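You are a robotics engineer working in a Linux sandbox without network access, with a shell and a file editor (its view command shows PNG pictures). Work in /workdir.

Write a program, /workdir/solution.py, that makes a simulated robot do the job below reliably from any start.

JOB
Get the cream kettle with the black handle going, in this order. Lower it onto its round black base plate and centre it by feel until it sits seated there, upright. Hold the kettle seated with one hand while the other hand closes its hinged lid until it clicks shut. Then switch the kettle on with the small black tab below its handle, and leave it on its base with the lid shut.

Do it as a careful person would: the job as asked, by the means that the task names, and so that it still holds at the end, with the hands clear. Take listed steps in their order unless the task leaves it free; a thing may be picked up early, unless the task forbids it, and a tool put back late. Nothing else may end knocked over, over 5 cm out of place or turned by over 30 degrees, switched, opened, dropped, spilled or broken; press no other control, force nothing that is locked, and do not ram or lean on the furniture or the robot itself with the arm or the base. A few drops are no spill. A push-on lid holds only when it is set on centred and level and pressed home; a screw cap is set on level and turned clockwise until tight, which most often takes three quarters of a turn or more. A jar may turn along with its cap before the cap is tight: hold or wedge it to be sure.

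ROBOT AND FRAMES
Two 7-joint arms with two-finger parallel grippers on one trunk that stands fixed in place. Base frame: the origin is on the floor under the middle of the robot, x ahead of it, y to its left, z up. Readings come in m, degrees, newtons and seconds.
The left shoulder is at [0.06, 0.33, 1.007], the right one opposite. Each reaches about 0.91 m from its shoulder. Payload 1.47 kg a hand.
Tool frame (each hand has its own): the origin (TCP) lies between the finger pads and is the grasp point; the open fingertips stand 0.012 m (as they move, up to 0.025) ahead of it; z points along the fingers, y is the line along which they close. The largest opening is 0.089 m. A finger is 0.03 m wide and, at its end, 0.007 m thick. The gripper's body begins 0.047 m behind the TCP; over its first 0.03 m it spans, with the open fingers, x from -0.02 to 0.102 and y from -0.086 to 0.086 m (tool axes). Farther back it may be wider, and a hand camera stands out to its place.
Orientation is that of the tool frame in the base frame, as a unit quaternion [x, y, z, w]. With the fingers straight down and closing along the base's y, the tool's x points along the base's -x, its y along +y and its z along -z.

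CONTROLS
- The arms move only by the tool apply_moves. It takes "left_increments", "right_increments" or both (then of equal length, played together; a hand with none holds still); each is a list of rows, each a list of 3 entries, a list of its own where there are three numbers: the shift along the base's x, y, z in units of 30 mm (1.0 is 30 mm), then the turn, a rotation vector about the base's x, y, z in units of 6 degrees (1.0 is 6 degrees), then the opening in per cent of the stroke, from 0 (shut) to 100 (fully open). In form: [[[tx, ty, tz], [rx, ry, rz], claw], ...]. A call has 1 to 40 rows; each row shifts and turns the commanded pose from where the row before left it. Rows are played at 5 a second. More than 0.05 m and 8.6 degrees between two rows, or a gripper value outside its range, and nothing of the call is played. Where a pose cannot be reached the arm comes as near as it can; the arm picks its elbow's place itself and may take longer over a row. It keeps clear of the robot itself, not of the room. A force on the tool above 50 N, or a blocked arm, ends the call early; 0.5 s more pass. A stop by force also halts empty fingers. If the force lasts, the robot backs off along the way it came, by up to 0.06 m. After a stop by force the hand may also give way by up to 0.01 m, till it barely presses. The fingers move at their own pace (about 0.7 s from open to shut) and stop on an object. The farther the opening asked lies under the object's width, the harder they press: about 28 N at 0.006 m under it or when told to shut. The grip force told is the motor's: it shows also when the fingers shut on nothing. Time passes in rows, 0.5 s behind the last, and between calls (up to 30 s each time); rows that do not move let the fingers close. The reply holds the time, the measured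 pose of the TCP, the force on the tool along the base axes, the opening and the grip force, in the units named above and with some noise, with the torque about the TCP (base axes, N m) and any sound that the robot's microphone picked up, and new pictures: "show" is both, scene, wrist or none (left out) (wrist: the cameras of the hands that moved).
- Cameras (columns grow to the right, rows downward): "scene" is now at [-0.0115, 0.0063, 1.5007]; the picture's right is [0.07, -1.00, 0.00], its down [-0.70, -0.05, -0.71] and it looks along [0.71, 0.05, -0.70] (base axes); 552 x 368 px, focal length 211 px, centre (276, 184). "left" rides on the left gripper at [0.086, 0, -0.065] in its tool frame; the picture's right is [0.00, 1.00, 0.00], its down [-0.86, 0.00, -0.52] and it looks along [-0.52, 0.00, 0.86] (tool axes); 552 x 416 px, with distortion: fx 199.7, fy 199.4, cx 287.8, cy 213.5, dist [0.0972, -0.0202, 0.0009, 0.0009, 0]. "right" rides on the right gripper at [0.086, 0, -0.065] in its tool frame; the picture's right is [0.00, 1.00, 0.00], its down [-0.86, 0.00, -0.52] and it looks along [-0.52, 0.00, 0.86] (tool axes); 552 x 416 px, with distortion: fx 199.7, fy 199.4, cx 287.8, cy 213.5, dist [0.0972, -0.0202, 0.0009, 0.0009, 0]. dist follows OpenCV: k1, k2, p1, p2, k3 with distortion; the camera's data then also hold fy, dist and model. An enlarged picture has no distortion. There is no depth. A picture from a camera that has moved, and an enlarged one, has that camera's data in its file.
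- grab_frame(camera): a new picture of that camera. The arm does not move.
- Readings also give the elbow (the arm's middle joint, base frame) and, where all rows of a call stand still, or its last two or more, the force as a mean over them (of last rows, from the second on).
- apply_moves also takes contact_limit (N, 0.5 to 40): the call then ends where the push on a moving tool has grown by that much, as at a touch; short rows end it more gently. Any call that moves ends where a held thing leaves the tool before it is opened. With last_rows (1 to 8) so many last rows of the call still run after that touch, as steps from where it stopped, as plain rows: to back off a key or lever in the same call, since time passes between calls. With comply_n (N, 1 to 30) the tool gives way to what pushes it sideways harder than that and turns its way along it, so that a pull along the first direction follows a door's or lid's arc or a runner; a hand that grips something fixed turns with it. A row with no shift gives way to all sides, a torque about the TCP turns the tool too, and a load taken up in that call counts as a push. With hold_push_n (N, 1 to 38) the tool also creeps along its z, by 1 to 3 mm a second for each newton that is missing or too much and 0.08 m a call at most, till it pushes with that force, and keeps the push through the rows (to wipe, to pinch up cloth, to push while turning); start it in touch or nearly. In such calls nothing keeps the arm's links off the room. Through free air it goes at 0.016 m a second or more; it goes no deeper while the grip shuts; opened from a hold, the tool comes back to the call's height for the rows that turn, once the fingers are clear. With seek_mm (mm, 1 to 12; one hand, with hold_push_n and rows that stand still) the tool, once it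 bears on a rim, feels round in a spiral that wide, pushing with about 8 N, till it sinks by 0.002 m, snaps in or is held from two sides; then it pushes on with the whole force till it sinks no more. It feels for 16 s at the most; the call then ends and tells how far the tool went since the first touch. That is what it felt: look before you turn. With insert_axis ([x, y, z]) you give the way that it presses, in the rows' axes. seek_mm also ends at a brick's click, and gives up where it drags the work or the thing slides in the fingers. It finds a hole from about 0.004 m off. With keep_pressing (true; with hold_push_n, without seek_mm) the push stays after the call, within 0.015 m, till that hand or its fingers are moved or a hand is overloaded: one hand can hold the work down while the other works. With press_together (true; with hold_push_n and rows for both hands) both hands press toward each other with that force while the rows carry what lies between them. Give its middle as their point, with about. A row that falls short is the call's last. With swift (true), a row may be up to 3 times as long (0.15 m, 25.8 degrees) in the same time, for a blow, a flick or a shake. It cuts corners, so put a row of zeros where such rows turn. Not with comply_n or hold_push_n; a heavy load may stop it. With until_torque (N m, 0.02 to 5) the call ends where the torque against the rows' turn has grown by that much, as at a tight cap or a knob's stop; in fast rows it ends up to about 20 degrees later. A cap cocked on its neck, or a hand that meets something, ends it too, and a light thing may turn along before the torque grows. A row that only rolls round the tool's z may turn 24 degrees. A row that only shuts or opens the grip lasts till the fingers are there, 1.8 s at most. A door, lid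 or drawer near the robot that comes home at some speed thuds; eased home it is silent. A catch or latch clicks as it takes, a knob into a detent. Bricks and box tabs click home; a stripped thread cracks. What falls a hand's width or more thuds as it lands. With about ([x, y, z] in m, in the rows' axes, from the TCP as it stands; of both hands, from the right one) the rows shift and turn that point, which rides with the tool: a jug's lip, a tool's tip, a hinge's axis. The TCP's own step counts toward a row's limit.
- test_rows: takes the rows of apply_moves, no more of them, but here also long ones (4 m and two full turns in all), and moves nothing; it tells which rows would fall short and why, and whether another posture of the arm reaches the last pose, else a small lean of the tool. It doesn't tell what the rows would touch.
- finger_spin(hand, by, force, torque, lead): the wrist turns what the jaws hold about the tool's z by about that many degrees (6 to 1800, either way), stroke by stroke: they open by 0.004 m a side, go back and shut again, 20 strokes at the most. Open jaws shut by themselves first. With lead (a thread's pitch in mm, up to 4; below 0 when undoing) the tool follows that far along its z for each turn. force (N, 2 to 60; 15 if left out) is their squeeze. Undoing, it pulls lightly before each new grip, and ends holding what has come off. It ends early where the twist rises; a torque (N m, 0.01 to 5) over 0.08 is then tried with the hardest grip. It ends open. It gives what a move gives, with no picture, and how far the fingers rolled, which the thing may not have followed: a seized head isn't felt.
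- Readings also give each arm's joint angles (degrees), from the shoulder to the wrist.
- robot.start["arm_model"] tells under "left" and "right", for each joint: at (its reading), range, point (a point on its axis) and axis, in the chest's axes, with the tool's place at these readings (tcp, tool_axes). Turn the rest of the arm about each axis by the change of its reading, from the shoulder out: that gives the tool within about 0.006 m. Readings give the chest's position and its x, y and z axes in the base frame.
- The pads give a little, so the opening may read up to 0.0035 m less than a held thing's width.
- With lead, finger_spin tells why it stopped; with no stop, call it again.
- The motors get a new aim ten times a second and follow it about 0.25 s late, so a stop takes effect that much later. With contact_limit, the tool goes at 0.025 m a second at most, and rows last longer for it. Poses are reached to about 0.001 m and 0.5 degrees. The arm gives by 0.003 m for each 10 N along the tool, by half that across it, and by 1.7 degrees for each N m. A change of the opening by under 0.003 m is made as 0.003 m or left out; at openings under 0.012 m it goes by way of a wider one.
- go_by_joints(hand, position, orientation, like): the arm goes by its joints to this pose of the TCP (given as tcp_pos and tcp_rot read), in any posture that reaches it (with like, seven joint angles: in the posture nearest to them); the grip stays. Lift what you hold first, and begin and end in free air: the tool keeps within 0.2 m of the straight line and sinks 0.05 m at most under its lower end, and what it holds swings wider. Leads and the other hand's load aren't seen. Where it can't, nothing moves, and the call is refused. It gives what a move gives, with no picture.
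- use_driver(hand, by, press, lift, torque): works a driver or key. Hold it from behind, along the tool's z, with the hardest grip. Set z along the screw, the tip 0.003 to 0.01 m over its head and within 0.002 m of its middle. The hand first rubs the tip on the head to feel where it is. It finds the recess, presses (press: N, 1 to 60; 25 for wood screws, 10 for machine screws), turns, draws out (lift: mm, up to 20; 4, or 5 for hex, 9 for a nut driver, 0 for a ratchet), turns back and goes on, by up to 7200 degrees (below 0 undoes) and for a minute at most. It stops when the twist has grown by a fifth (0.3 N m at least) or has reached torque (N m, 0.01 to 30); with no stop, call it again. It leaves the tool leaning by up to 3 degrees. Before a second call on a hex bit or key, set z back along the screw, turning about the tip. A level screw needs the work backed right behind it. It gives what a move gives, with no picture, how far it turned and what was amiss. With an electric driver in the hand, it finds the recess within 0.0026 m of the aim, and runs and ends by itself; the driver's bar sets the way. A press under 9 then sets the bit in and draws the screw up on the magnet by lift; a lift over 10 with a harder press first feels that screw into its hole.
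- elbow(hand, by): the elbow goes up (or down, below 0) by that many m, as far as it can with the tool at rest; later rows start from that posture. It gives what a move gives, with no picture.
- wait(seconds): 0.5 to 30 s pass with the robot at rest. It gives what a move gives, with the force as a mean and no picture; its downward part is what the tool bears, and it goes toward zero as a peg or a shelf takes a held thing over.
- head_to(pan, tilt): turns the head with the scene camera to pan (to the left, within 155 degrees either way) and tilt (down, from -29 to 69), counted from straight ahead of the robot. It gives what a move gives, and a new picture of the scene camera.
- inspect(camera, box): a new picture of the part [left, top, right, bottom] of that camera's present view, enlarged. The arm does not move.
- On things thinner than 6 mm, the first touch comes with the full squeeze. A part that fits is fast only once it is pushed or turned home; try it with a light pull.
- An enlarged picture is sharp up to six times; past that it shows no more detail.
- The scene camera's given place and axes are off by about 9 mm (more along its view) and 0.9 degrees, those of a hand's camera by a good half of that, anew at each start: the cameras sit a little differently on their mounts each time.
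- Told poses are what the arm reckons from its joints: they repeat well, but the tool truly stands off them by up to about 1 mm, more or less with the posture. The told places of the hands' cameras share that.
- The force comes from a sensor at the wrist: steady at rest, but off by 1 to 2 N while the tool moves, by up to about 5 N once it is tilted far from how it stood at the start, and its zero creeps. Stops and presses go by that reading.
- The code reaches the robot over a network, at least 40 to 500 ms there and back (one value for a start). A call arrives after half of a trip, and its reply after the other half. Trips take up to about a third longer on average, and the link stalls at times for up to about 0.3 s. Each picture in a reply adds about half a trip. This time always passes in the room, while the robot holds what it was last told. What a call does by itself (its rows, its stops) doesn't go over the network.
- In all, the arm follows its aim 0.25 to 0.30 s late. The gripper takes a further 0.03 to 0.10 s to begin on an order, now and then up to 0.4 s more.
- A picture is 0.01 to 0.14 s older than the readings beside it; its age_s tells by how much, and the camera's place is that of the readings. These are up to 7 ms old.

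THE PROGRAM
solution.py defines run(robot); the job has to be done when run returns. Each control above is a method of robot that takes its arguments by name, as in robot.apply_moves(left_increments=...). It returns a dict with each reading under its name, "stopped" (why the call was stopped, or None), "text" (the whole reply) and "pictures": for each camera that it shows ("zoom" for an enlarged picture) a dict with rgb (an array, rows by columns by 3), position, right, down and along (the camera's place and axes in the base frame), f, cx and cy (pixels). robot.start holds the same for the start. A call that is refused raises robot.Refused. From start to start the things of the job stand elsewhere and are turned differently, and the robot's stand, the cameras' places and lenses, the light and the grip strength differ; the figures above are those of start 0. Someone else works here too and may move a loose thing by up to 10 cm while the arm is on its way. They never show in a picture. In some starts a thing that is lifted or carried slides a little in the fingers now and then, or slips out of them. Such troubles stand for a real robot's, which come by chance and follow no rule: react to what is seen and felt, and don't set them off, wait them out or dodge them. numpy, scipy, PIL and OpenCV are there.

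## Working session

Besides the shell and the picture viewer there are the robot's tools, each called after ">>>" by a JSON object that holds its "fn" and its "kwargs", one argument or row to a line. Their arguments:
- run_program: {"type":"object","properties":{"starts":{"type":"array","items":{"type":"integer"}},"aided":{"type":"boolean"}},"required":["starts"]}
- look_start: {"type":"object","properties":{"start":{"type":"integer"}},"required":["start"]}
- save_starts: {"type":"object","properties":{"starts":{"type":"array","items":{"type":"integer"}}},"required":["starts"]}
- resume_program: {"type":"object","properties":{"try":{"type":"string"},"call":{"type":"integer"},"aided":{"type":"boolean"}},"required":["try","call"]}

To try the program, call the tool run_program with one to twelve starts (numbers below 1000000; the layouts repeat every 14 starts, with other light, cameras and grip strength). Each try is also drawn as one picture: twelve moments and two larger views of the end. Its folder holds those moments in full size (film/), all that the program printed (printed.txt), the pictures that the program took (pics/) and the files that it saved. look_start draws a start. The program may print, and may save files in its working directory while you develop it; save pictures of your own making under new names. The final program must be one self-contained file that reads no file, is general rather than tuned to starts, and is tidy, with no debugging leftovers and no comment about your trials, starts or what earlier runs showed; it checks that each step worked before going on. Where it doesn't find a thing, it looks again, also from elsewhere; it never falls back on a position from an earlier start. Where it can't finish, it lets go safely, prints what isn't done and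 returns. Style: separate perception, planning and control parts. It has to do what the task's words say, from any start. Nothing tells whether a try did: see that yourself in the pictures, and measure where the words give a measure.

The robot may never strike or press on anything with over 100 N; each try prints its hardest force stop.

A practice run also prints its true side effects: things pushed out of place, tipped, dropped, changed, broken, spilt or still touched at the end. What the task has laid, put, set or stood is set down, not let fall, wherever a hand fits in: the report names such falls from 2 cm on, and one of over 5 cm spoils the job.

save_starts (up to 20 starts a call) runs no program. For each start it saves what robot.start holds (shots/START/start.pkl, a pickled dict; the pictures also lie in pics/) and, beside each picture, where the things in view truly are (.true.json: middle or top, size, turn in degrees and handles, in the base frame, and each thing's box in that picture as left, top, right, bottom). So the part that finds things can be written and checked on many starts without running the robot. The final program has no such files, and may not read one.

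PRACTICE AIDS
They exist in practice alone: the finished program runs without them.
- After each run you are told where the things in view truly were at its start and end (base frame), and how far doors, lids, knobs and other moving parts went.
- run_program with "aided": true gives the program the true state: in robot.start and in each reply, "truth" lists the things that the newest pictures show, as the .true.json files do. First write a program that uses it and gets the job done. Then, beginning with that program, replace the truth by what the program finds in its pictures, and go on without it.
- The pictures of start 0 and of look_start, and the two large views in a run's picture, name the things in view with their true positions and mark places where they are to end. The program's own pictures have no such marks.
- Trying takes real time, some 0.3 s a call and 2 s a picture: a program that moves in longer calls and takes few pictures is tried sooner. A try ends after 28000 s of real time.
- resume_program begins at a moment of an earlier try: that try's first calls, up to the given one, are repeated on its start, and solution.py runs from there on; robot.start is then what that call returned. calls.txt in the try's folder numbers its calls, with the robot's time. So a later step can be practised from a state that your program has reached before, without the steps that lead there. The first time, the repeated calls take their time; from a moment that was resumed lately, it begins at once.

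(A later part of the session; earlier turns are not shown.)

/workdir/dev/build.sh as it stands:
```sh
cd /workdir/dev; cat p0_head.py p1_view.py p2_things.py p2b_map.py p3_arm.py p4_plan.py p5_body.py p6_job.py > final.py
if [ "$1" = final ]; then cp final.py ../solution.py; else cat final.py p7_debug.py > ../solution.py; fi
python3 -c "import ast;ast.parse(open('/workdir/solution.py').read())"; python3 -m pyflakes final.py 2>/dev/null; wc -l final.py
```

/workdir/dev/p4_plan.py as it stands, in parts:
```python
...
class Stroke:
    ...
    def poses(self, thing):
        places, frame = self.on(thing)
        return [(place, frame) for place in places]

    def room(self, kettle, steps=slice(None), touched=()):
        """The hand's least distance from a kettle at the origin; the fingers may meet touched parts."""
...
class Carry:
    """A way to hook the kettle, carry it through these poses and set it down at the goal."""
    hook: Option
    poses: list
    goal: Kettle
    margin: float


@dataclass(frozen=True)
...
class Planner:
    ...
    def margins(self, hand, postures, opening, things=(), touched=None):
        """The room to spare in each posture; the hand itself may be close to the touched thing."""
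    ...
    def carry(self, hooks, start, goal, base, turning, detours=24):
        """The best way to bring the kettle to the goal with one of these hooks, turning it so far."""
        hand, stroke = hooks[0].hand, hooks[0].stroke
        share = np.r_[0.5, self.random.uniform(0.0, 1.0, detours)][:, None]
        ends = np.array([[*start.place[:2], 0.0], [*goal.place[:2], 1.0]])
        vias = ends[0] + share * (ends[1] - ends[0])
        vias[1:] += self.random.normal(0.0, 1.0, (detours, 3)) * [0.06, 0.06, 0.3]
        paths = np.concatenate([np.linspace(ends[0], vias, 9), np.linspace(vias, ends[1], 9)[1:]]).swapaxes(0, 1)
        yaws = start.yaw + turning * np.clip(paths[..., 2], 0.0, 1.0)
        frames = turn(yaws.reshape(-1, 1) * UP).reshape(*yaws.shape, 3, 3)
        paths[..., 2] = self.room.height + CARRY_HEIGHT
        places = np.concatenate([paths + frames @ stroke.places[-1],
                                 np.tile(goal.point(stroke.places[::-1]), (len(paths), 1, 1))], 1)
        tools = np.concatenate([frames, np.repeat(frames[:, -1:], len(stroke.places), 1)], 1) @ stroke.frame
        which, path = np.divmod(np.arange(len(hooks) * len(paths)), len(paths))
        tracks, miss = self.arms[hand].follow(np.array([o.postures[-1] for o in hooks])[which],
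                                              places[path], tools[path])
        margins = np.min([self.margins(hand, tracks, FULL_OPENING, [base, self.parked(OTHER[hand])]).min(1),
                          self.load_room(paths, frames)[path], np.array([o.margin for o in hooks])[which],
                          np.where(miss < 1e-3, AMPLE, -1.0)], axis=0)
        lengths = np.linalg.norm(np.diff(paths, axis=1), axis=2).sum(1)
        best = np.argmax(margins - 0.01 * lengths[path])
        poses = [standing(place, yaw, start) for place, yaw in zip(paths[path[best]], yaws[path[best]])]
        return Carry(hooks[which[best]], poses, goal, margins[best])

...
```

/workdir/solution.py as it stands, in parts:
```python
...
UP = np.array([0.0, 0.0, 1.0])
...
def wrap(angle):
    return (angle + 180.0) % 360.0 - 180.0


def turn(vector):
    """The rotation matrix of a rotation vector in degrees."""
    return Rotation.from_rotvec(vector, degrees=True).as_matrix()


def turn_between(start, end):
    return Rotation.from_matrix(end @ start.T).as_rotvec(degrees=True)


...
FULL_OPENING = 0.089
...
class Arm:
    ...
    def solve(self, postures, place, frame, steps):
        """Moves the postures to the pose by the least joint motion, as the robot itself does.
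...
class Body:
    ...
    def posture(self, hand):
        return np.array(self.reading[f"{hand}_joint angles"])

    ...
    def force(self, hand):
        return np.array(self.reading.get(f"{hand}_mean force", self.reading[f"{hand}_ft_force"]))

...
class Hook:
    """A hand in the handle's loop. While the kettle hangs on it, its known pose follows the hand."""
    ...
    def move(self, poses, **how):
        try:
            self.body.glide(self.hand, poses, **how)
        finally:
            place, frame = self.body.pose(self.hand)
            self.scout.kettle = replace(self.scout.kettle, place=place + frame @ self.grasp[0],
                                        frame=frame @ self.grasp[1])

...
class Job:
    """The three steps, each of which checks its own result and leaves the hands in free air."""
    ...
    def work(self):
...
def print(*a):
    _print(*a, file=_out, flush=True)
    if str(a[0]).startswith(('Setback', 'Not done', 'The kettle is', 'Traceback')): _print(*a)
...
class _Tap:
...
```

```bash
cd /workdir/dev && cat p2b_map.py p7_debug.py; sed -n '/^class Planner/,/def parked/p' p4_plan.py
```

```text
# ======================================================================================
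# Perception: what else stands on the counter
# ======================================================================================

CELL = 0.01
MAP_X, MAP_Y = (-0.4, 1.2), (-1.0, 1.0)
TALLEST = 0.36
SHELF_HEIGHT, SHELF_DEPTH = 0.55, 0.26


def flat_cells(views, height):
    """Where several pairs of pictures show the same pattern at the counter's level, as on a cloth."""
    grid = level_grid(MAP_X, MAP_Y, CELL / 3, height + 0.004)

    def blur(layer):
        return cv2.blur(layer, (13, 13))

    maps = [view.at(view.light, grid).astype(np.float32) for view in views]
    maps = [(m - blur(m)) * (blur(np.float32(m > 0)) > 0.99) for m in maps]
    power = [blur(m * m) + 0.003 for m in maps]
    votes = sum(blur(maps[a] * maps[b]) > 0.65 * np.sqrt(power[a] * power[b])
                for a in range(len(views)) for b in range(a)
                if np.linalg.norm(views[a].told_place - views[b].told_place) > 0.15)
    return votes[::3, ::3] >= 3


def counter_outline(votes, grid):
    """From where the wood is seen: how far each cell lies inside the counter's front, back and ends."""
    labels, _ = ndimage.label(ndimage.binary_opening(votes >= 4, iterations=2))
    sizes = np.bincount(labels.ravel())
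    sizes[0] = 0
    if sizes.max() < 500:
        raise Trouble("no counter is in sight")
    middle, sides, angle = cv2.minAreaRect(grid[sizes[labels] > 0.2 * sizes.max(), :2].astype(np.float32))
    middle, inward = np.array([*middle, 0.0]), heading(angle + 90.0 * (sides[1] < sides[0]))
    inward *= np.sign(inward @ middle)
    depth, aside = (grid - middle) @ inward, (grid - middle) @ np.cross(UP, inward)
    return min(sides) / 2 + depth, min(sides) / 2 - depth, max(sides) / 2 - np.abs(aside)


class Room:
    """The counter and all but the known things on it. What is not seen to be flat counts as tall."""

    def __init__(self, views, height, known):
        grid = level_grid(MAP_X, MAP_Y, CELL, height)
        votes = sum(view.at(view.wood(), grid) > 0.5 for view in views)
        front, back, ends = counter_outline(votes, grid)
        counter = (front > 0) & (back > 0) & (ends > 0)
        bare = counter & (votes >= 2)
        from_known = np.min([thing.distance(grid + UP * z) for thing in known for z in (0.02, 0.17, 0.3)], axis=0)
        bare |= from_known < 0.005
        flat = ndimage.binary_closing(bare | flat_cells(views, height), iterations=2)
        flat = ndimage.binary_dilation(ndimage.binary_opening(flat & ~bare, np.ones((9, 9))), iterations=2)
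        tall = ndimage.binary_opening(counter & ~bare & ~flat & (front > 0.08), np.ones((3, 3)))
        tall = ndimage.binary_propagation(tall & (from_known > 0.06), mask=tall)
        # The cameras see a little way under what stands on feet, most of all from the front.
        tall = ndimage.binary_dilation(tall | ndimage.binary_closing(tall, iterations=4), np.ones((5, 3)), origin=(1, 0))
        heights = np.where(counter | (front <= 0), tall * TALLEST, np.inf)
        levels = np.arange(0.0, 0.95, CELL)
        solid = (levels < heights[..., None]) | ((levels > SHELF_HEIGHT) & (back[..., None] < SHELF_DEPTH))
        self.height, self.corner, self.heights = height, grid[0, 0], heights
        self.field = (ndimage.distance_transform_edt(~solid) - 0.5) * CELL
        self.spare = ndimage.distance_transform_edt(bare & (front > 0.08)) * CELL

    def distance(self, points):
        """The distance from anything that rises above the counter."""
        cells = np.moveaxis((points - self.corner) / CELL, -1, 0)
        return ndimage.map_coordinates(self.field, cells, order=1, mode="nearest")

    def hides(self, points, eye):
        shares = np.linspace(0.1, 0.95, 24)[:, None, None]
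        return (self.distance(points + shares * (eye - points)) < 0).any(0)

    def bare_around(self, points):
        """How far the bare counter reaches round the points."""
        cells = np.moveaxis((points - self.corner)[..., :2] / CELL, -1, 0)
        return ndimage.map_coordinates(self.spare, cells, order=1)


# ---- practice logging (not part of the program) ----
import time as _time, traceback as _tb, pickle as _pk
np.set_printoptions(precision=1, suppress=True, linewidth=200)
_T = {}
_out = open('log.txt', 'w')
_print = print
def print(*a):
    _print(*a, file=_out, flush=True)
    if str(a[0]).startswith(('Setback', 'Not done', 'The kettle is', 'Traceback')): _print(*a)
_LOG = []
class _Tap:
    def __init__(s, r): s.r = r; s.start = r.start; s.Refused = r.Refused; s.n = 0; s.t = 0; s.see(r.start)
    def see(s, rep):
        for t in rep.get('truth') or []: _T[t['name']] = t
        if 'heard' in rep: print(f'   [{s.n}] heard', rep['heard'])
        if rep.get('stopped'): print(f'   [{s.n}] STOP', rep['stopped'])
        s.t = rep.get('t', s.t)
    def __getattr__(s, k):
        def f(**kw):
            s.n += 1
            try: rep = getattr(s.r, k)(**kw)
            except s.r.Refused as e:
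                print(f'   [{s.n}] REFUSED', k, str(e)[:200]); raise
            s.see(rep); return rep
        return f
_tap = None
def _say(*a): print(f'[{_tap.n} t{_tap.t:.0f}]', *a)
def _true():
    if 'kettle' not in _T: return None
    k = _T['kettle']; b = _T['kettle base']
    ax = np.array(k['centre']) - 0.0315 * heading(k['yaw']) - 0.098 * UP
    bb = np.array(b.get('top', b.get('centre'))); bb[2] = 0.86
    return ax, k['yaw'], k.get('tilt'), bb
def _state(sc):
    k, b = sc.kettle, sc.base
    if k is None or b is None: return ''
    s = f'K {1000*k.place} yaw {k.yaw:.1f} tilt {k.tilt:.1f} B {1000*b.place}'
    t = _true()
    if t: s += f' | errK {1000*(k.place-t[0])} {wrap(k.yaw-t[1]):.1f} tilt {t[2]} errB {1000*(b.place-t[3])} true off {1000*(t[0]-t[3])} lid {_T.get("kettle lid",{}).get("now")} sw {_T.get("kettle switch",{}).get("now")}'
    return s
def _wrap(cls, name, after):
    f = getattr(cls, name)
    def g(self, *a, **kw):
        t0 = _time.process_time()
        try: r = f(self, *a, **kw)
        except Trouble as e:
            _say(name, 'TROUBLE', e); raise
        _say(name, after(self, r, *a), f'({_time.process_time()-t0:.0f}s)' if _time.process_time()-t0 > 3 else ''); return r
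    setattr(cls, name, g)
for _n in ('survey', 'see_kettle', 'see_base', 'see_both'): _wrap(Scout, _n, lambda s, r, *a: f'{r if r is not None else ""} ' + _state(s))
_wrap(Scout, 'go', lambda s, r, h, q: f'{h} {q.round()} off {np.abs(s.body.posture(h)-q).max():.0f}')
for _n in ('enter', 'lift', 'carry', 'set_down', 'withdraw'):
    _wrap(Hook, _n, lambda s, r, *a: f'F {s.body.force(s.hand)-s.empty} T {s.body.reading[s.hand+"_wrist_torque"]} q {s.body.posture(s.hand).round()} gap {1000*pose_gap(s.body.pose(s.hand), s.body.aim[s.hand]):.1f}')
_wrap(Planner, 'next_carry', lambda s, c, *a: f'{c.hook.hand} m {1000*c.margin:.0f} -> {1000*c.goal.place} {c.goal.yaw:.0f}')
_wrap(Body, 'press', lambda s, r, h, *a: f'{r} {h} {1000*s.pose(h)[0]} F {s.force(h)}')
_wrap(Job, 'check_hold', lambda s, r, h: f'{s.body.opening(h)} F {s.body.force(h)}')
_support = support
def support(thing, views, others=()):
    r = _support(thing, views, others); _LOG.append(f'{type(thing).__name__[0]}{r[0]}/{r[1]:.2f}'); return r
_state0 = _state
def _state(sc):
    s = _state0(sc) + ' sup ' + ' '.join(_LOG[-4:]); _LOG.clear(); return s
_glide = Body.glide
def _g(self, hand, poses, **kw):
    _glide(self, hand, poses, **kw)
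    if kw.get('rest') == 2: print('        ', hand[0], 1000*self.pose(hand)[0], 'aim', round(1000*self.aim[hand][0][2],1), 'F', self.force(hand))
Body.glide = _g
_pics = Scout.pictures
_SHOTS = []
def _p(self, hands, point, radius):
    r = _pics(self, hands, point, radius); _SHOTS.append(dict(n=_tap.n, views=[v._src for v in r[0]+r[1]], K=(self.kettle.place, self.kettle.frame, self.kettle.lid), B=self.base.place, true=_true(), q={h: (self.body.posture(h), self.body.opening(h)) for h in HANDS}, mounts=dict(self.body.mounts))); return r
Scout.pictures = _p
_vo = Body.view_of
def _v(self, camera, picture):
    v = _vo(self, camera, picture); v._src = (camera, picture); return v
Body.view_of = _v
_hs = Planner.hold_and_shut
def _h(self, k, b, seeds=10):
    r = _hs(self, k, b, seeds)
    if seeds > 10: _say('hold_and_shut', round(1000*r[0]), r[1] and r[1].hand)
    return r
Planner.hold_and_shut = _h
_run = run
def run(robot):
    global _tap
    _tap = _Tap(robot)
    try: _run(_tap)
    except Exception: print(_tb.format_exc()[-900:])
    _say('end')
    _pk.dump(dict(shots=_SHOTS, start={k: v for k, v in robot.start.items() if k != 'pictures'}), open('shots.pkl', 'wb'))
class Planner:

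    def __init__(self, arms, room):
        self.arms, self.room = arms, room
        self.random = np.random.default_rng(0)
        self.hooks, self.holds = list(hook_strokes()), list(hold_strokes())
        self.lids, self.switches, self.watches = list(lid_strokes()), list(switch_strokes()), list(watch_strokes())
        self.known_base, self.known_seats, self.known_stages = None, [], []

    def parked(self, hand):
```

```bash
cd /workdir && cut -c1-260 runs/017_start17/log.txt | sed -n 1,110p
```

```text
[1 t2] go left [   0.  -35.    0.   75.    0.  110. -135.] off 1 
[3 t6] go right [   0.  -35.    0.   75.    0.  110. -135.] off 1 
[34 t66] survey  K [453.8 -48.9 856.9] yaw 6.1 tilt 0.0 B [669.6 259.4 857.6] | errK [ 1.1 -1.6 -3.1] 0.1 tilt 0 errB [ 3.6 -0.6 -2.4] true off [-213.3 -307.3    0. ] lid 82.0 sw 0.0 sup B360/0.78 B180/0.42 B135/0.31 B97/0.20 (19s)
[34 t66] next_carry left m 25 -> [480.  180.  858.5] 180 (8s)
[34 t66] go right [   0.  -35.    0.   75.    0.  110. -135.] off 1 
[38 t100] go left [  9.  20.  -0. 124. 102.  81. -55.] off 1 
[41 t102] see_kettle  K [453.1 -48.8 858.7] yaw 6.0 tilt 0.1 B [669.6 259.4 857.6] | errK [ 0.5 -1.5 -1.3] -0.0 tilt 0 errB [ 3.6 -0.6 -2.4] true off [-213.3 -307.3    0. ] lid 82.0 sw 0.0 sup K137/0.83 
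         l [546.5 -54.9 969.9] aim 969.7 F [-0.6 -0.4  0.6]
[43 t109] enter F [0. 0. 0.] T [0.08, -0.02, 0.1] q [ 14.  24.   6. 118. 109.  73. -55.] gap 0.5 
[49 t122] see_kettle  K [456.2 -51.  899.3] yaw 6.3 tilt 0.6 B [669.6 259.4 857.6] | errK [ 0.4 -2.1  0.3] -0.7 tilt 1 errB [ 3.6 -0.6 -2.4] true off [-210.3 -308.8   39. ] lid 81.8 sw 0.0 sup K108/0.74 
[49 t122] lift F [  0.   -0.  -13.6] T [-0.02, -1.03, 0.09] q [ 14.  20.   6. 117. 108.  72. -48.] gap 3.7 
         l [ 485.6  -53.5 1006.3] aim 1008.7 F [ -1.   -0.3 -12.7]
   [51] STOP stopped in row 30 (left hand): the force on the tool changed by as much as was asked; the commanded pose now lies on the row's line, as far along as the tool got
[51 t139] carry TROUBLE the left hand was stopped: stopped in row 30 (left hand): the force on the tool changed by as much as was asked; the commanded pose now lies on the row's line, as far along as the tool got
         l [549.2 -47.  992.2] aim 981.8 F [ -0.7  -0.4 -13. ]
         l [549.3 -47.  989.5] aim 979.3 F [ -0.6  -0.5 -13. ]
         l [549.3 -47.5 986.5] aim 976.8 F [ -0.7  -0.5 -13. ]
         l [549.3 -47.1 984.6] aim 974.3 F [ -0.7  -0.5 -13. ]
         l [549.7 -46.8 983.8] aim 971.8 F [-0.5  0.4 -9. ]
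         l [549.5 -46.5 983.7] aim 970.3 F [ 0.8  1.6 -5.1]
         l [550.5 -45.7 982.8] aim 968.8 F [ 0.6  1.6 -1.7]
[64 t174] set_down F [ -1.8  -0.2 -10. ] T [0.03, -0.14, 0.12] q [  9.  17.  10. 122. 110.  68. -49.] gap 12.4 
[65 t177] withdraw F [ 0.4 -1.9 -9.6] T [0.05, -0.32, 0.3] q [  3.  12.   6. 129. 103.  76. -48.] gap 13.5 
Setback: the left hand was stopped: stopped in row 30 (left hand): the force on the tool changed by as much as was asked; the commanded pose now lies on the row's line, as far along as the tool got.
   [67] heard thud, click, click, click
   [68] heard click
[68 t185] go left [   0.  -35.    0.   75.    0.  110. -135.] off 1 
[68 t185] go right [   0.  -35.    0.   75.    0.  110. -135.] off 1 
[70 t186] see_kettle TROUBLE the kettle is not seen
[99 t245] survey TROUBLE the kettle and its base were not both found
Setback: the kettle and its base were not both found.
[99 t245] go left [   0.  -35.    0.   75.    0.  110. -135.] off 1 
[99 t245] go right [   0.  -35.    0.   75.    0.  110. -135.] off 1 
[101 t261] see_kettle TROUBLE the kettle is not seen
[132 t321] survey TROUBLE the kettle and its base were not both found
Setback: the kettle and its base were not both found.
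[132 t321] go left [   0.  -35.    0.   75.    0.  110. -135.] off 1 
[132 t321] go right [   0.  -35.    0.   75.    0.  110. -135.] off 1 
[134 t336] see_kettle TROUBLE the kettle is not seen
[163 t394] survey TROUBLE the kettle and its base were not both found
Setback: the kettle and its base were not both found.
[163 t394] go left [   0.  -35.    0.   75.    0.  110. -135.] off 1 
[163 t394] go right [   0.  -35.    0.   75.    0.  110. -135.] off 1 
[165 t413] see_kettle TROUBLE the kettle is not seen
[196 t473] survey TROUBLE the kettle and its base were not both found
Setback: the kettle and its base were not both found.
[196 t473] go left [   0.  -35.    0.   75.    0.  110. -135.] off 1 
[196 t473] go right [   0.  -35.    0.   75.    0.  110. -135.] off 1 
[198 t492] see_kettle TROUBLE the kettle is not seen
[227 t550] survey TROUBLE the kettle and its base were not both found
Setback: the kettle and its base were not both found.
[227 t550] go left [   0.  -35.    0.   75.    0.  110. -135.] off 1 
[227 t550] go right [   0.  -35.    0.   75.    0.  110. -135.] off 1 
[229 t568] see_kettle TROUBLE the kettle is not seen
[260 t630] survey TROUBLE the kettle and its base were not both found
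Setback: the kettle and its base were not both found.
[260 t630] go left [   0.  -35.    0.   75.    0.  110. -135.] off 1 
[260 t630] go right [   0.  -35.    0.   75.    0.  110. -135.] off 1 
[262 t646] see_kettle TROUBLE the kettle is not seen
[291 t703] survey TROUBLE the kettle and its base were not both found
Setback: the kettle and its base were not both found.
[291 t703] go left [   0.  -35.    0.   75.    0.  110. -135.] off 1 
[291 t703] go right [   0.  -35.    0.   75.    0.  110. -135.] off 1 
Not done: seat the kettle on its base, shut the lid, switch the kettle on.
[291 t703] end
```

```bash
cd /workdir && ls runs/017_start17 runs/017_start17/film; sed -n 40,70p runs/017_start17/calls.txt | cut -c1-400; cut -c1-230 runs/017_start15/log.txt | grep -v "^         [lr] " | sed -n 1,120p
```

```text
runs/017_start17:
calls.txt
film
film.png
log.txt
pics
printed.txt
shots.pkl
solution.py

runs/017_start17/film:
00_0s.png
01_19s.png
02_61s.png
03_109s.png
04_160s.png
05_190s.png
06_264s.png
07_336s.png
08_440s.png
09_523s.png
10_649s.png
11_704s.png
40 102.5 s grab_frame
41 103.1 s inspect
42 104.6 s apply_moves
43 109.4 s apply_moves
44 110.6 s apply_moves
45 116.9 s apply_moves
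46 120.9 s apply_moves
47 122.3 s head_to
48 122.8 s grab_frame
49 123.4 s inspect
50 131.8 s apply_moves
51 139.3 s apply_moves
52 140.8 s wait
53 149.7 s apply_moves
54 155.6 s apply_moves
55 157.0 s wait
56 159.9 s apply_moves
57 161.4 s apply_moves
58 163.0 s apply_moves
59 164.5 s apply_moves
60 166.1 s apply_moves
61 167.7 s apply_moves
62 169.3 s apply_moves
63 171.9 s apply_moves
64 174.1 s apply_moves
65 176.8 s apply_moves
66 179.6 s go_by_joints
67 182.6 s go_by_joints
68 185.0 s go_by_joints
69 186.4 s head_to
70 187.1 s inspect
[2 t4] go left [   0.  -35.    0.   75.    0.  110. -135.] off 1 
[6 t13] go right [   0.  -35.    0.   75.    0.  110. -135.] off 1 
[38 t64] survey  K [ 537.9 -148.3  858. ] yaw -43.0 tilt 0.0 B [ 624.5 -511.1  857.9] | errK [ 1.   0.3 -2. ] -0.0 tilt 0 errB [ 2.5 -1.1 -2.1] true off [-85.  361.5   0. ] lid 82.0 sw 0.0 sup B378/0.86 B146/0.39 B125/0.32 B61/0.1
[38 t64] next_carry right m 25 -> [ 420.  -420.   859.9] 140 (7s)
[38 t64] go left [   0.  -35.    0.   75.    0.  110. -135.] off 1 
[42 t97] go right [-16.   5.   0. 145. 114.  77. -63.] off 3 
[45 t98] see_kettle  K [ 538.2 -147.2  859.1] yaw -43.5 tilt 0.1 B [ 624.5 -511.1  857.9] | errK [ 1.2  1.3 -0.9] -0.5 tilt 0 errB [ 2.5 -1.1 -2.1] true off [-85.  361.5   0. ] lid 82.0 sw 0.0 sup K171/0.93 
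[47 t104] enter F [0. 0. 0.] T [-0.04, 0.01, -0.2] q [ -7.  12.   3. 135. 124.  69. -64.] gap 0.5 
[53 t116] see_kettle  K [ 540.5 -145.4  899.5] yaw -44.9 tilt 1.5 B [ 624.5 -511.1  857.9] | errK [-0.3  3.4  0.5] 0.1 tilt 1 errB [ 2.5 -1.1 -2.1] true off [-81.3 361.3  39. ] lid 81.8 sw 0.0 sup K127/0.85 
[53 t116] lift F [ -0.1  -0.1 -13.7] T [-0.58, -0.85, -0.2] q [ -7.   6.   3. 135. 123.  66. -56.] gap 3.4 
   [57] STOP stopped in row 10 (right hand): the force on the tool changed by as much as was asked; the commanded pose now lies on the row's line, as far along as the tool got
[57 t137] carry TROUBLE the right hand was stopped: stopped in row 10 (right hand): the force on the tool changed by as much as was asked; the commanded pose now lies on the row's line, as far along as the tool got
[77 t182] set_down F [ 0.3 -2.2 -0.7] T [-0.02, -0.07, 0.02] q [ -9.   9.   6. 136. 126.  67. -62.] gap 5.4 
[78 t185] withdraw F [-0.1 -0.  -0.1] T [-0.02, 0.02, -0.22] q [-15.   1.   1. 147. 117.  74. -60.] gap 5.9 
Setback: the right hand was stopped: stopped in row 10 (right hand): the force on the tool changed by as much as was asked; the commanded pose now lies on the row's line, as far along as the tool got.
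[78 t185] go left [   0.  -35.    0.   75.    0.  110. -135.] off 1 
[81 t190] go right [   0.  -35.    0.   75.    0.  110. -135.] off 2 
[83 t192] see_kettle  K [ 532.3 -153.5  859.8] yaw -35.8 tilt 0.3 B [ 624.5 -511.1  857.9] | errK [ 0.8  1.  -0.2] 0.2 tilt 0 errB [ 2.5 -1.1 -2.1] true off [-90.5 355.5   0. ] lid 81.8 sw 0.0 sup K107/0.96 
[85 t193] see_base  K [ 532.3 -153.5  859.8] yaw -35.8 tilt 0.3 B [ 625.7 -511.8  857.2] | errK [ 0.8  1.  -0.2] 0.2 tilt 0 errB [ 3.7 -1.8 -2.8] true off [-90.5 355.5   0. ] lid 81.8 sw 0.0 sup B68/0.94 
[85 t193] next_carry right m 25 -> [ 420.  -420.   859.9] 140 
[85 t193] go left [   0.  -35.    0.   75.    0.  110. -135.] off 1 
[89 t201] go right [-17.  10.  -1. 138. 105.  81. -59.] off 3 
[92 t202] see_kettle  K [ 532.1 -153.7  859.6] yaw -35.8 tilt 0.2 B [ 625.7 -511.8  857.2] | errK [ 0.5  0.8 -0.4] 0.2 tilt 0 errB [ 3.7 -1.8 -2.8] true off [-90.5 355.5   0. ] lid 81.8 sw 0.0 sup K154/0.95 
[94 t208] enter F [0. 0. 0.] T [-0.02, 0.02, -0.22] q [ -8.  15.   2. 131. 115.  74. -60.] gap 1.0 
[100 t220] see_kettle  K [ 532.8 -152.9  899.3] yaw -35.9 tilt 1.7 B [ 625.7 -511.8  857.2] | errK [-1.7  3.6  0.3] 0.1 tilt 1 errB [ 3.7 -1.8 -2.8] true off [-87.5 353.5  39. ] lid 81.8 sw 0.0 sup K117/0.85 
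[100 t220] lift F [ -0.2   0.  -13.7] T [-0.41, -0.94, -0.23] q [ -8.  10.   2. 131. 114.  72. -52.] gap 3.3 
   [104] STOP stopped in row 12 (right hand): the force on the tool changed by as much as was asked; the commanded pose now lies on the row's line, as far along as the tool got
[104 t243] carry TROUBLE the right hand was stopped: stopped in row 12 (right hand): the force on the tool changed by as much as was asked; the commanded pose now lies on the row's line, as far along as the tool got
[124 t287] set_down F [-0.2 -0.4  0.3] T [-0.06, 0.04, -0.19] q [-12.  13.   6. 131. 114.  71. -57.] gap 3.7 
[125 t289] withdraw F [-0.3 -0.4  0.2] T [-0.05, 0.04, -0.22] q [-18.   8.   1. 138. 105.  79. -56.] gap 3.7 
Setback: the right hand was stopped: stopped in row 12 (right hand): the force on the tool changed by as much as was asked; the commanded pose now lies on the row's line, as far along as the tool got.
[125 t289] go left [   0.  -35.    0.   75.    0.  110. -135.] off 1 
[128 t295] go right [   0.  -35.    0.   75.    0.  110. -135.] off 3 
[130 t296] see_kettle  K [ 527.4 -160.   859.7] yaw -29.4 tilt 0.3 B [ 625.7 -511.8  857.2] | errK [ 0.7  1.3 -0.3] 0.6 tilt 0 errB [ 3.7 -1.8 -2.8] true off [-95.3 348.8   0. ] lid 81.9 sw 0.0 sup K107/0.96 
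[132 t298] see_base  K [ 527.4 -160.   859.7] yaw -29.4 tilt 0.3 B [ 626.2 -512.3  856.7] | errK [ 0.7  1.3 -0.3] 0.6 tilt 0 errB [ 4.2 -2.3 -3.3] true off [-95.3 348.8   0. ] lid 81.9 sw 0.0 sup B68/0.94 
[132 t298] next_carry right m 14 -> [ 480.  -360.   859.9] 140 
[132 t298] go left [   0.  -35.    0.   75.    0.  110. -135.] off 1 
[134 t308] go TROUBLE the right arm took another posture
Setback: the right arm took another posture.
[134 t308] go left [   0.  -35.    0.   75.    0.  110. -135.] off 1 
   [136] STOP stopped (right hand): the arm was blocked (hand on something outside); the commanded pose is now the measured one
[136 t312] go TROUBLE the right arm was stopped: stopped (right hand): the arm was blocked (hand on something outside); the commanded pose is now the measured one
Setback: the right arm was stopped: stopped (right hand): the arm was blocked (hand on something outside); the commanded pose is now the measured one.
[136 t312] go left [   0.  -35.    0.   75.    0.  110. -135.] off 1 
[140 t320] go right [   0.  -35.    0.   75.    0.  110. -135.] off 1 
[142 t321] see_kettle  K [ 527.6 -160.6  859. ] yaw -29.3 tilt 0.3 B [ 626.2 -512.3  856.7] | errK [ 0.9  0.7 -1. ] 0.7 tilt 0 errB [ 4.2 -2.3 -3.3] true off [-95.3 348.8   0. ] lid 81.9 sw 0.0 sup K106/0.95 
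[144 t323] see_base  K [ 527.6 -160.6  859. ] yaw -29.3 tilt 0.3 B [ 626.6 -512.6  856.3] | errK [ 0.9  0.7 -1. ] 0.7 tilt 0 errB [ 4.6 -2.6 -3.7] true off [-95.3 348.8   0. ] lid 81.9 sw 0.0 sup B69/0.96 
[144 t323] next_carry right m 14 -> [ 480.  -360.   859.9] 140 
[144 t323] go left [   0.  -35.    0.   75.    0.  110. -135.] off 1 
[150 t335] go right [ 39.  30. -64. 133. 112. 107. -52.] off 3 
[153 t336] see_kettle  K [ 527.2 -160.2  859.5] yaw -29.4 tilt 0.3 B [ 626.6 -512.6  856.3] | errK [ 0.4  1.  -0.5] 0.6 tilt 0 errB [ 4.6 -2.6 -3.7] true off [-95.3 348.8   0. ] lid 81.9 sw 0.0 sup K153/0.95 
[155 t342] enter F [0. 0. 0.] T [-0.07, 0.04, -0.19] q [ 42.  28. -54. 128. 119.  96. -50.] gap 0.6 
[161 t354] see_kettle  K [ 528.2 -158.2  898.9] yaw -30.6 tilt 1.8 B [ 626.6 -512.6  856.3] | errK [-1.8  3.6  0.9] 0.4 tilt 1 errB [ 4.6 -2.6 -3.7] true off [-92.  348.2  38. ] lid 81.8 sw 0.0 sup K117/0.84 
[161 t354] lift F [ -0.2  -0.1 -13.6] T [-0.37, -0.93, -0.18] q [ 45.  22. -57. 128. 117.  92. -44.] gap 3.4 
   [163] STOP stopped in row 11 (right hand): the force on the tool changed by as much as was asked; the commanded pose now lies on the row's line, as far along as the tool got
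[163 t365] carry TROUBLE the right hand was stopped: stopped in row 11 (right hand): the force on the tool changed by as much as was asked; the commanded pose now lies on the row's line, as far along as the tool got
[182 t398] set_down F [-0.   0.1 -0. ] T [-0.07, 0.04, -0.17] q [ 44.  26. -55. 130. 119.  93. -48.] gap 3.8 
[183 t401] withdraw F [-0.   0.3  0.1] T [-0.06, 0.04, -0.18] q [ 39.  23. -61. 135. 110. 100. -51.] gap 3.7 
Setback: the right hand was stopped: stopped in row 11 (right hand): the force on the tool changed by as much as was asked; the commanded pose now lies on the row's line, as far along as the tool got.
[183 t401] go left [   0.  -35.    0.   75.    0.  110. -135.] off 1 
[187 t411] go right [   0.  -35.    0.   75.    0.  110. -135.] off 1 
[189 t412] see_kettle  K [ 523.5 -159.6  859.6] yaw -27.1 tilt 0.3 B [ 626.6 -512.6  856.3] | errK [ 0.6  1.1 -0.4] -0.1 tilt 0 errB [ 4.6 -2.6 -3.7] true off [-99.1 349.3   0. ] lid 81.9 sw 0.0 sup K106/0.97 
[191 t414] see_base  K [ 523.5 -159.6  859.6] yaw -27.1 tilt 0.3 B [ 626.8 -512.7  856.1] | errK [ 0.6  1.1 -0.4] -0.1 tilt 0 errB [ 4.8 -2.7 -3.9] true off [-99.1 349.3   0. ] lid 81.9 sw 0.0 sup B69/0.96 
[191 t414] next_carry right m 13 -> [ 420.  -420.   859.9] 140 
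[191 t414] go left [   0.  -35.    0.   75.    0.  110. -135.] off 1 
   [193] REFUSED go_by_joints it found no way there; nothing moved
[197 t423] go right [-34.  17.  16. 130.  94.  82. -56.] off 1 
[200 t424] see_kettle  K [ 523.3 -159.7  859.7] yaw -27.2 tilt 0.3 B [ 626.8 -512.7  856.1] | errK [ 0.3  1.  -0.3] -0.2 tilt 0 errB [ 4.8 -2.7 -3.9] true off [-99.1 349.3   0. ] lid 81.9 sw 0.0 sup K151/0.93 
[202 t430] enter F [0. 0. 0.] T [-0.07, 0.03, -0.13] q [-26.  20.  19. 125. 102.  74. -57.] gap 0.9 
[208 t442] see_kettle  K [ 524.4 -158.9  897.9] yaw -27.4 tilt 1.5 B [ 626.8 -512.7  856.1] | errK [-0.7  3.3  0.9] 0.6 tilt 1 errB [ 4.8 -2.7 -3.9] true off [-96.8 347.8  37. ] lid 81.8 sw 0.0 sup K118/0.83 
[208 t442] lift F [ -0.3  -0.  -13.9] T [-0.31, -0.96, -0.15] q [-26.  15.  20. 126. 103.  74. -50.] gap 3.9 
   [211] STOP stopped in row 6 (right hand): the force on the tool passed its limit at 88 N (the readings are from after the stop); the commanded pose is now the measured one
[211 t457] carry TROUBLE the right hand was stopped: stopped in row 6 (right hand): the force on the tool passed its limit at 88 N (the readings are from after the stop); the commanded pose is now the measured one
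[220 t469] set_down F [-3.2 -3.8  2.8] T [-0.1, -0.3, 0.09] q [-14.  84.  32.  20.  43. 142. -19.] gap 3.2 
[221 t470] withdraw F [-3.2 -4.8  1.8] T [-0.09, -0.29, 0.06] q [-15.  84.  35.  22.  40. 141. -19.] gap 83.0 
Setback: the right hand was stopped: stopped in row 6 (right hand): the force on the tool passed its limit at 88 N (the readings are from after the stop); the commanded pose is now the measured one.
[221 t470] go left [   0.  -35.    0.   75.    0.  110. -135.] off 1 
   [222] heard thud
[224 t476] go right [   0.  -35.    0.   75.    0.  110. -135.] off 1 
[226 t477] see_kettle TROUBLE the kettle is not seen
[254 t525] survey  K [ 524.5 -117.6  860.8] yaw 41.7 tilt 0.0 B [ 624.  -511.9  859.2] | errK [-0.   0.5  0.8] -0.3 tilt 0 errB [ 2.  -1.9 -0.8] true off [-97.4 391.9   0. ] lid 2.9 sw 0.0 sup B377/0.86 B126/0.41 B80/0.27 B84/0.19
[254 t525] next_carry right m 25 -> [ 480.  -300.   861.2] 20 (10s)
[254 t525] go left [   0.  -35.    0.   75.    0.  110. -135.] off 1 
   [257] REFUSED go_by_joints it found no way there; nothing moved
[261 t564] go right [ 58.  43.   1.  88. -79. 103.  42.] off 0 
[264 t566] see_kettle  K [ 529.7 -121.3  860.6] yaw 43.5 tilt 0.1 B [ 624.  -511.9  859.2] | errK [ 5.1 -3.3  0.6] 1.5 tilt 0 errB [ 2.  -1.9 -0.8] true off [-97.4 391.9   0. ] lid 2.9 sw 0.0 sup K92/0.63 
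[266 t572] enter F [0. 0. 0.] T [0.06, 0.06, 0.01] q [ 52.  38.  -3.  95. -84.  93.  44.] gap 0.7 
[272 t583] see_kettle TROUBLE the kettle is not seen
[272 t583] lift TROUBLE the kettle is not seen
[293 t613] set_down F [-0.   0.  -0.3] T [0.03, 0.03, 0.01] q [ 52.  39.  -3.  95. -84.  94.  44.] gap 0.5 
[294 t615] withdraw F [-0.2  0.3 -0.5] T [0.0, 0.02, 0.01] q [ 59.  42.   0.  90. -80. 101.  43.] gap 1.2 
Setback: the kettle is not seen.
[294 t615] go left [   0.  -35.    0.   75.    0.  110. -135.] off 1 
[298 t624] go right [   0.  -35.    0.   75.    0.  110. -135.] off 1 
[300 t626] see_kettle  K [ 528.6 -118.3  858.3] yaw 42.1 tilt 0.4 B [ 624.  -511.9  859.2] | errK [ 0.6  0.2 -1.7] -0.9 tilt 0 errB [ 2.  -1.9 -0.8] true off [-94.  391.5   0. ] lid 2.9 sw 0.0 sup K34/0.29 K37/0.36 K31/0.27 K82/0.
[302 t628] see_base  K [ 528.6 -118.3  858.3] yaw 42.1 tilt 0.4 B [ 624.9 -511.8  858.6] | errK [ 0.6  0.2 -1.7] -0.9 tilt 0 errB [ 2.9 -1.8 -1.4] true off [-94.  391.5   0. ] lid 2.9 sw 0.0 sup B68/0.94 
[302 t628] next_carry right m 25 -> [ 480.  -300.   861.2] 20 (6s)
[302 t628] go left [   0.  -35.    0.   75.    0.  110. -135.] off 1 
[307 t644] go right [ 59.  43.  -0.  88. -79. 102.  42.] off 0 
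[310 t645] see_kettle  K [ 533.1 -122.6  860.3] yaw 44.8 tilt 0.5 B [ 624.9 -511.8  858.6] | errK [ 5.2 -4.1  0.3] 1.8 tilt 0 errB [ 2.9 -1.8 -1.4] true off [-94.  391.5   0. ] lid 2.9 sw 0.0 sup K86/0.58 
[312 t652] enter F [0. 0. 0.] T [0.02, 0.03, 0.02] q [ 52.  38.  -3.  96. -85.  92.  44.] gap 0.4 
[318 t663] see_kettle TROUBLE the kettle is not seen
[318 t663] lift TROUBLE the kettle is not seen
[338 t692] set_down F [ 0.1 -0.1  0.1] T [0.01, 0.03, 0.01] q [ 52.  38.  -3.  96. -86.  92.  44.] gap 0.8 
[339 t694] withdraw F [ 0.  -0.2  0.2] T [0.03, 0.04, 0.05] q [ 58.  40.  -0.  93. -81. 100.  43.] gap 0.8 
Setback: the kettle is not seen.
[339 t694] go left [   0.  -35.    0.   75.    0.  110. -135.] off 1 
[342 t701] go right [   0.  -35.    0.   75.    0.  110. -135.] off 1 
Not done: seat the kettle on its base, shut the lid, switch the kettle on.
[342 t701] end
```

View /workdir/runs/017_start15/film.png

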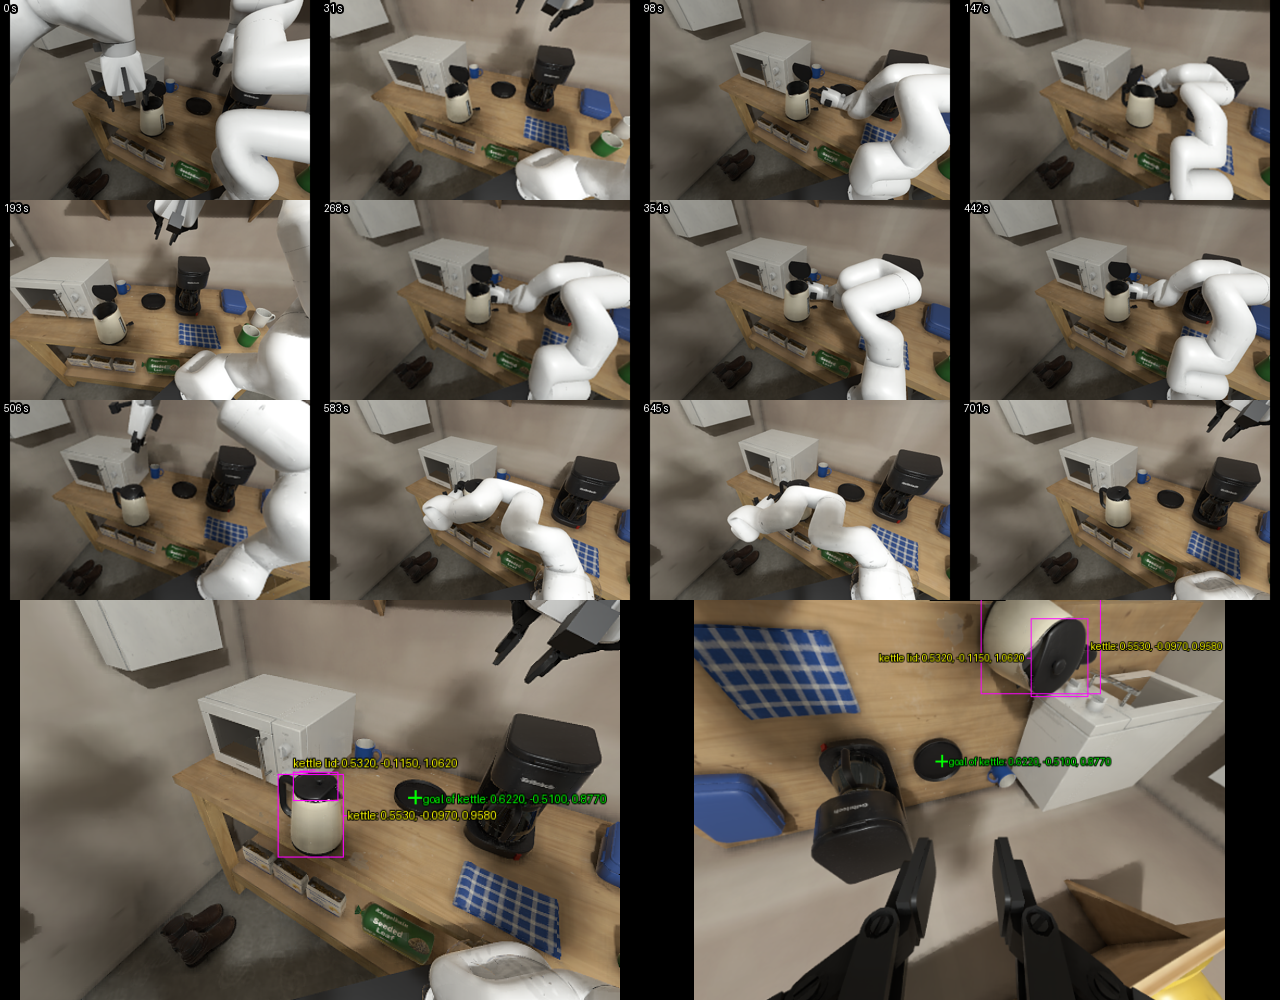

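```bash
cd /workdir && cut -c1-200 runs/017_start15/log.txt | sed -n 8,30p; echo ...; grep -n "" runs/017_start15/log.txt | sed -n '/\[208 t442\] lift/,/\[221/p' | cut -c1-200; sed -n '50,60p;205,224p' runs/017_start15/calls.txt
```

```text
         r [ 615.5 -199.   970.3] aim 970.1 F [-0.4  1.2  0.2]
[47 t104] enter F [0. 0. 0.] T [-0.04, 0.01, -0.2] q [ -7.  12.   3. 135. 124.  69. -64.] gap 0.5 
[53 t116] see_kettle  K [ 540.5 -145.4  899.5] yaw -44.9 tilt 1.5 B [ 624.5 -511.1  857.9] | errK [-0.3  3.4  0.5] 0.1 tilt 1 errB [ 2.5 -1.1 -2.1] true off [-81.3 361.3  39. ] lid 81.8 sw 0.0 sup K12
[53 t116] lift F [ -0.1  -0.1 -13.7] T [-0.58, -0.85, -0.2] q [ -7.   6.   3. 135. 123.  66. -56.] gap 3.4 
         r [ 567.1 -190.9 1007.6] aim 1010.4 F [  0.3   1.  -12.6]
   [57] STOP stopped in row 10 (right hand): the force on the tool changed by as much as was asked; the commanded pose now lies on the row's line, as far along as the tool got
[57 t137] carry TROUBLE the right hand was stopped: stopped in row 10 (right hand): the force on the tool changed by as much as was asked; the commanded pose now lies on the row's line, as far along a
         r [ 615.6 -201.1  996.6] aim 993.8 F [ -0.5   1.2 -13.5]
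         r [ 615.6 -201.4  994. ] aim 991.3 F [ -0.4   1.2 -13.7]
         r [ 615.9 -201.1  990.8] aim 988.8 F [ -0.5   1.4 -13.5]
         r [ 615.8 -200.8  988.7] aim 986.3 F [ -0.5   1.4 -13.6]
         r [ 615.6 -201.   986.1] aim 983.8 F [ -0.2   1.4 -13.5]
         r [ 615.7 -201.2  983.7] aim 981.3 F [ -0.5   1.2 -13.4]
         r [ 615.7 -201.5  981.5] aim 978.8 F [ -0.5   1.2 -13.3]
         r [ 616.2 -200.5  979. ] aim 976.3 F [ -0.7   1.2 -13.5]
         r [ 616.1 -200.7  976.6] aim 973.8 F [ -0.6   1.4 -13.5]
         r [ 615.8 -200.8  973.8] aim 971.3 F [ -0.6   1.4 -13.5]
         r [ 615.1 -200.9  971.2] aim 968.8 F [ -0.6   1.4 -13.3]
         r [ 615.8 -200.3  971.2] aim 966.3 F [-1.   2.  -8.1]
         r [ 615.7 -200.6  971. ] aim 964.8 F [-0.6  1.8  0.1]
[77 t182] set_down F [ 0.3 -2.2 -0.7] T [-0.02, -0.07, 0.02] q [ -9.   9.   6. 136. 126.  67. -62.] gap 5.4 
[78 t185] withdraw F [-0.1 -0.  -0.1] T [-0.02, 0.02, -0.22] q [-15.   1.   1. 147. 117.  74. -60.] gap 5.9 
Setback: the right hand was stopped: stopped in row 10 (right hand): the force on the tool changed by as much as was asked; the commanded pose now lies on the row's line, as far along as the tool got.
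...
119:[208 t442] lift F [ -0.3  -0.  -13.9] T [-0.31, -0.96, -0.15] q [-26.  15.  20. 126. 103.  74. -50.] gap 3.9 
120:         r [ 599.7 -205.3 1006.9] aim 1010.1 F [  0.    1.2 -12.7]
121:         r [ 544.7 -238.9 1007.2] aim 1010.1 F [  0.7   0.7 -11.9]
122:   [211] STOP stopped in row 6 (right hand): the force on the tool passed its limit at 88 N (the readings are from after the stop); the commanded pose is now the measured one
123:[211 t457] carry TROUBLE the right hand was stopped: stopped in row 6 (right hand): the force on the tool passed its limit at 88 N (the readings are from after the stop); the commanded pose is now
124:         r [ 549.5 -228.8  979.3] aim 985.2 F [ 1.3  0.9 -5.6]
125:         r [ 549.7 -228.4  977.4] aim 982.7 F [ 2.5  2.2 -3.5]
126:         r [ 550.1 -227.8  976.2] aim 981.2 F [ 2.5  2.5 -3.3]
127:         r [ 551.2 -227.1  974.1] aim 979.7 F [ 2.9  1.5 -2.6]
128:         r [ 552.1 -227.5  973.5] aim 978.2 F [ 0.7  0.5 -2.3]
129:[220 t469] set_down F [-3.2 -3.8  2.8] T [-0.1, -0.3, 0.09] q [-14.  84.  32.  20.  43. 142. -19.] gap 3.2 
130:[221 t470] withdraw F [-3.2 -4.8  1.8] T [-0.09, -0.29, 0.06] q [-15.  84.  35.  22.  40. 141. -19.] gap 83.0 
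50 114.3 s apply_moves
51 115.5 s head_to
52 115.7 s grab_frame
53 115.9 s inspect
54 124.8 s apply_moves
55 126.1 s apply_moves
56 134.8 s apply_moves
57 137.4 s apply_moves
58 138.6 s wait
59 147.3 s apply_moves
60 156.0 s apply_moves
205 442.0 s head_to
206 442.2 s grab_frame
207 442.4 s inspect
208 448.1 s apply_moves
209 454.8 s apply_moves
210 457.2 s apply_moves
211 458.4 s wait
212 459.5 s wait
213 460.8 s apply_moves
214 462.1 s apply_moves
215 463.3 s apply_moves
216 464.6 s apply_moves
217 465.9 s apply_moves
218 467.6 s apply_moves
219 469.2 s apply_moves
220 470.4 s apply_moves
221 472.2 s go_by_joints
222 474.1 s go_by_joints
223 476.1 s go_by_joints
224 477.4 s head_to
```

```bash
cd /workdir/dev && python - <<'E'
import re
s=open('p4_plan.py').read()
s=s.replace('''    poses: list
    goal: Kettle
    margin: float
''','''    poses: list
    postures: np.ndarray
    goal: Kettle
    margin: float
''')
s=s.replace("return Carry(hooks[which[best]], poses, goal, margins[best])","return Carry(hooks[which[best]], poses, tracks[best], goal, margins[best])")
open('p4_plan.py','w').write(s)
E
cat > x1.py <<'E'

_C = {}
_nc = Planner.next_carry
def _nc2(self, *a):
    _C['c'] = _nc(self, *a); return _C['c']
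Planner.next_carry = _nc2
def _carry(self, poses):
    place, frame = self.body.aim[self.hand]
    kettle, way = self.scout.kettle, []
    for pose in poses:
        turned = turn(UP * wrap(pose.yaw - kettle.yaw))
        way.append((pose.place + turned @ (place - kettle.place), turned @ frame))
    arm = self.body.arms[self.hand]
    for i, w in enumerate(way):
        q0 = self.body.posture(self.hand); p0 = self.body.aim[self.hand]
        pred = q0
        for f in np.linspace(0.2, 1, 5):
            pred = arm.solve(pred, p0[0] + f*(w[0]-p0[0]), turn(f*turn_between(p0[1], w[1])) @ p0[1], 4)[0][0]
        shift, twist = w[0]-p0[0], turn_between(p0[1], w[1])
        tr = self.body.robot.test_rows(**{self.hand+'_increments': [[(shift/0.03).tolist(), (twist/6).tolist(), 100.0]]})
        t0 = _tap.t
        try: self.move([w], pace=0.006, limit=6.0, rest=2)
        finally:
            q = self.body.posture(self.hand)
            print(i, f'dt {_tap.t-t0:.1f} K', (1000*poses[i].place).round(), round(poses[i].yaw), 'plan', _C['c'].postures[i].round(), 'pred', pred.round(), 'real', q.round(), 'gap', (1000*(self.body.pose(self.hand)[0]-w[0])), 'F', self.body.force(self.hand), 'm', round(1000*float(self.scout.planner.margins(self.hand, q[None], FULL_OPENING, [self.scout.base])[0])))
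            print('    ', tr['text'][:300].replace('\n',' '))
    raise SystemExit
Hook.carry = _carry
Hook.withdraw = lambda s: None
ATTEMPTS = 1
def run(robot):
    global _tap
    _tap = _Tap(robot)
    job = Job(_tap)
    try: job.work()
    except BaseException: print(_tb.format_exc()[-400:])
    _pk.dump(job.scout.planner.room.__dict__, open('room.pkl','wb'))
E
bash build.sh && cat x1.py >> ../solution.py
```

```text
1662 final.py
```

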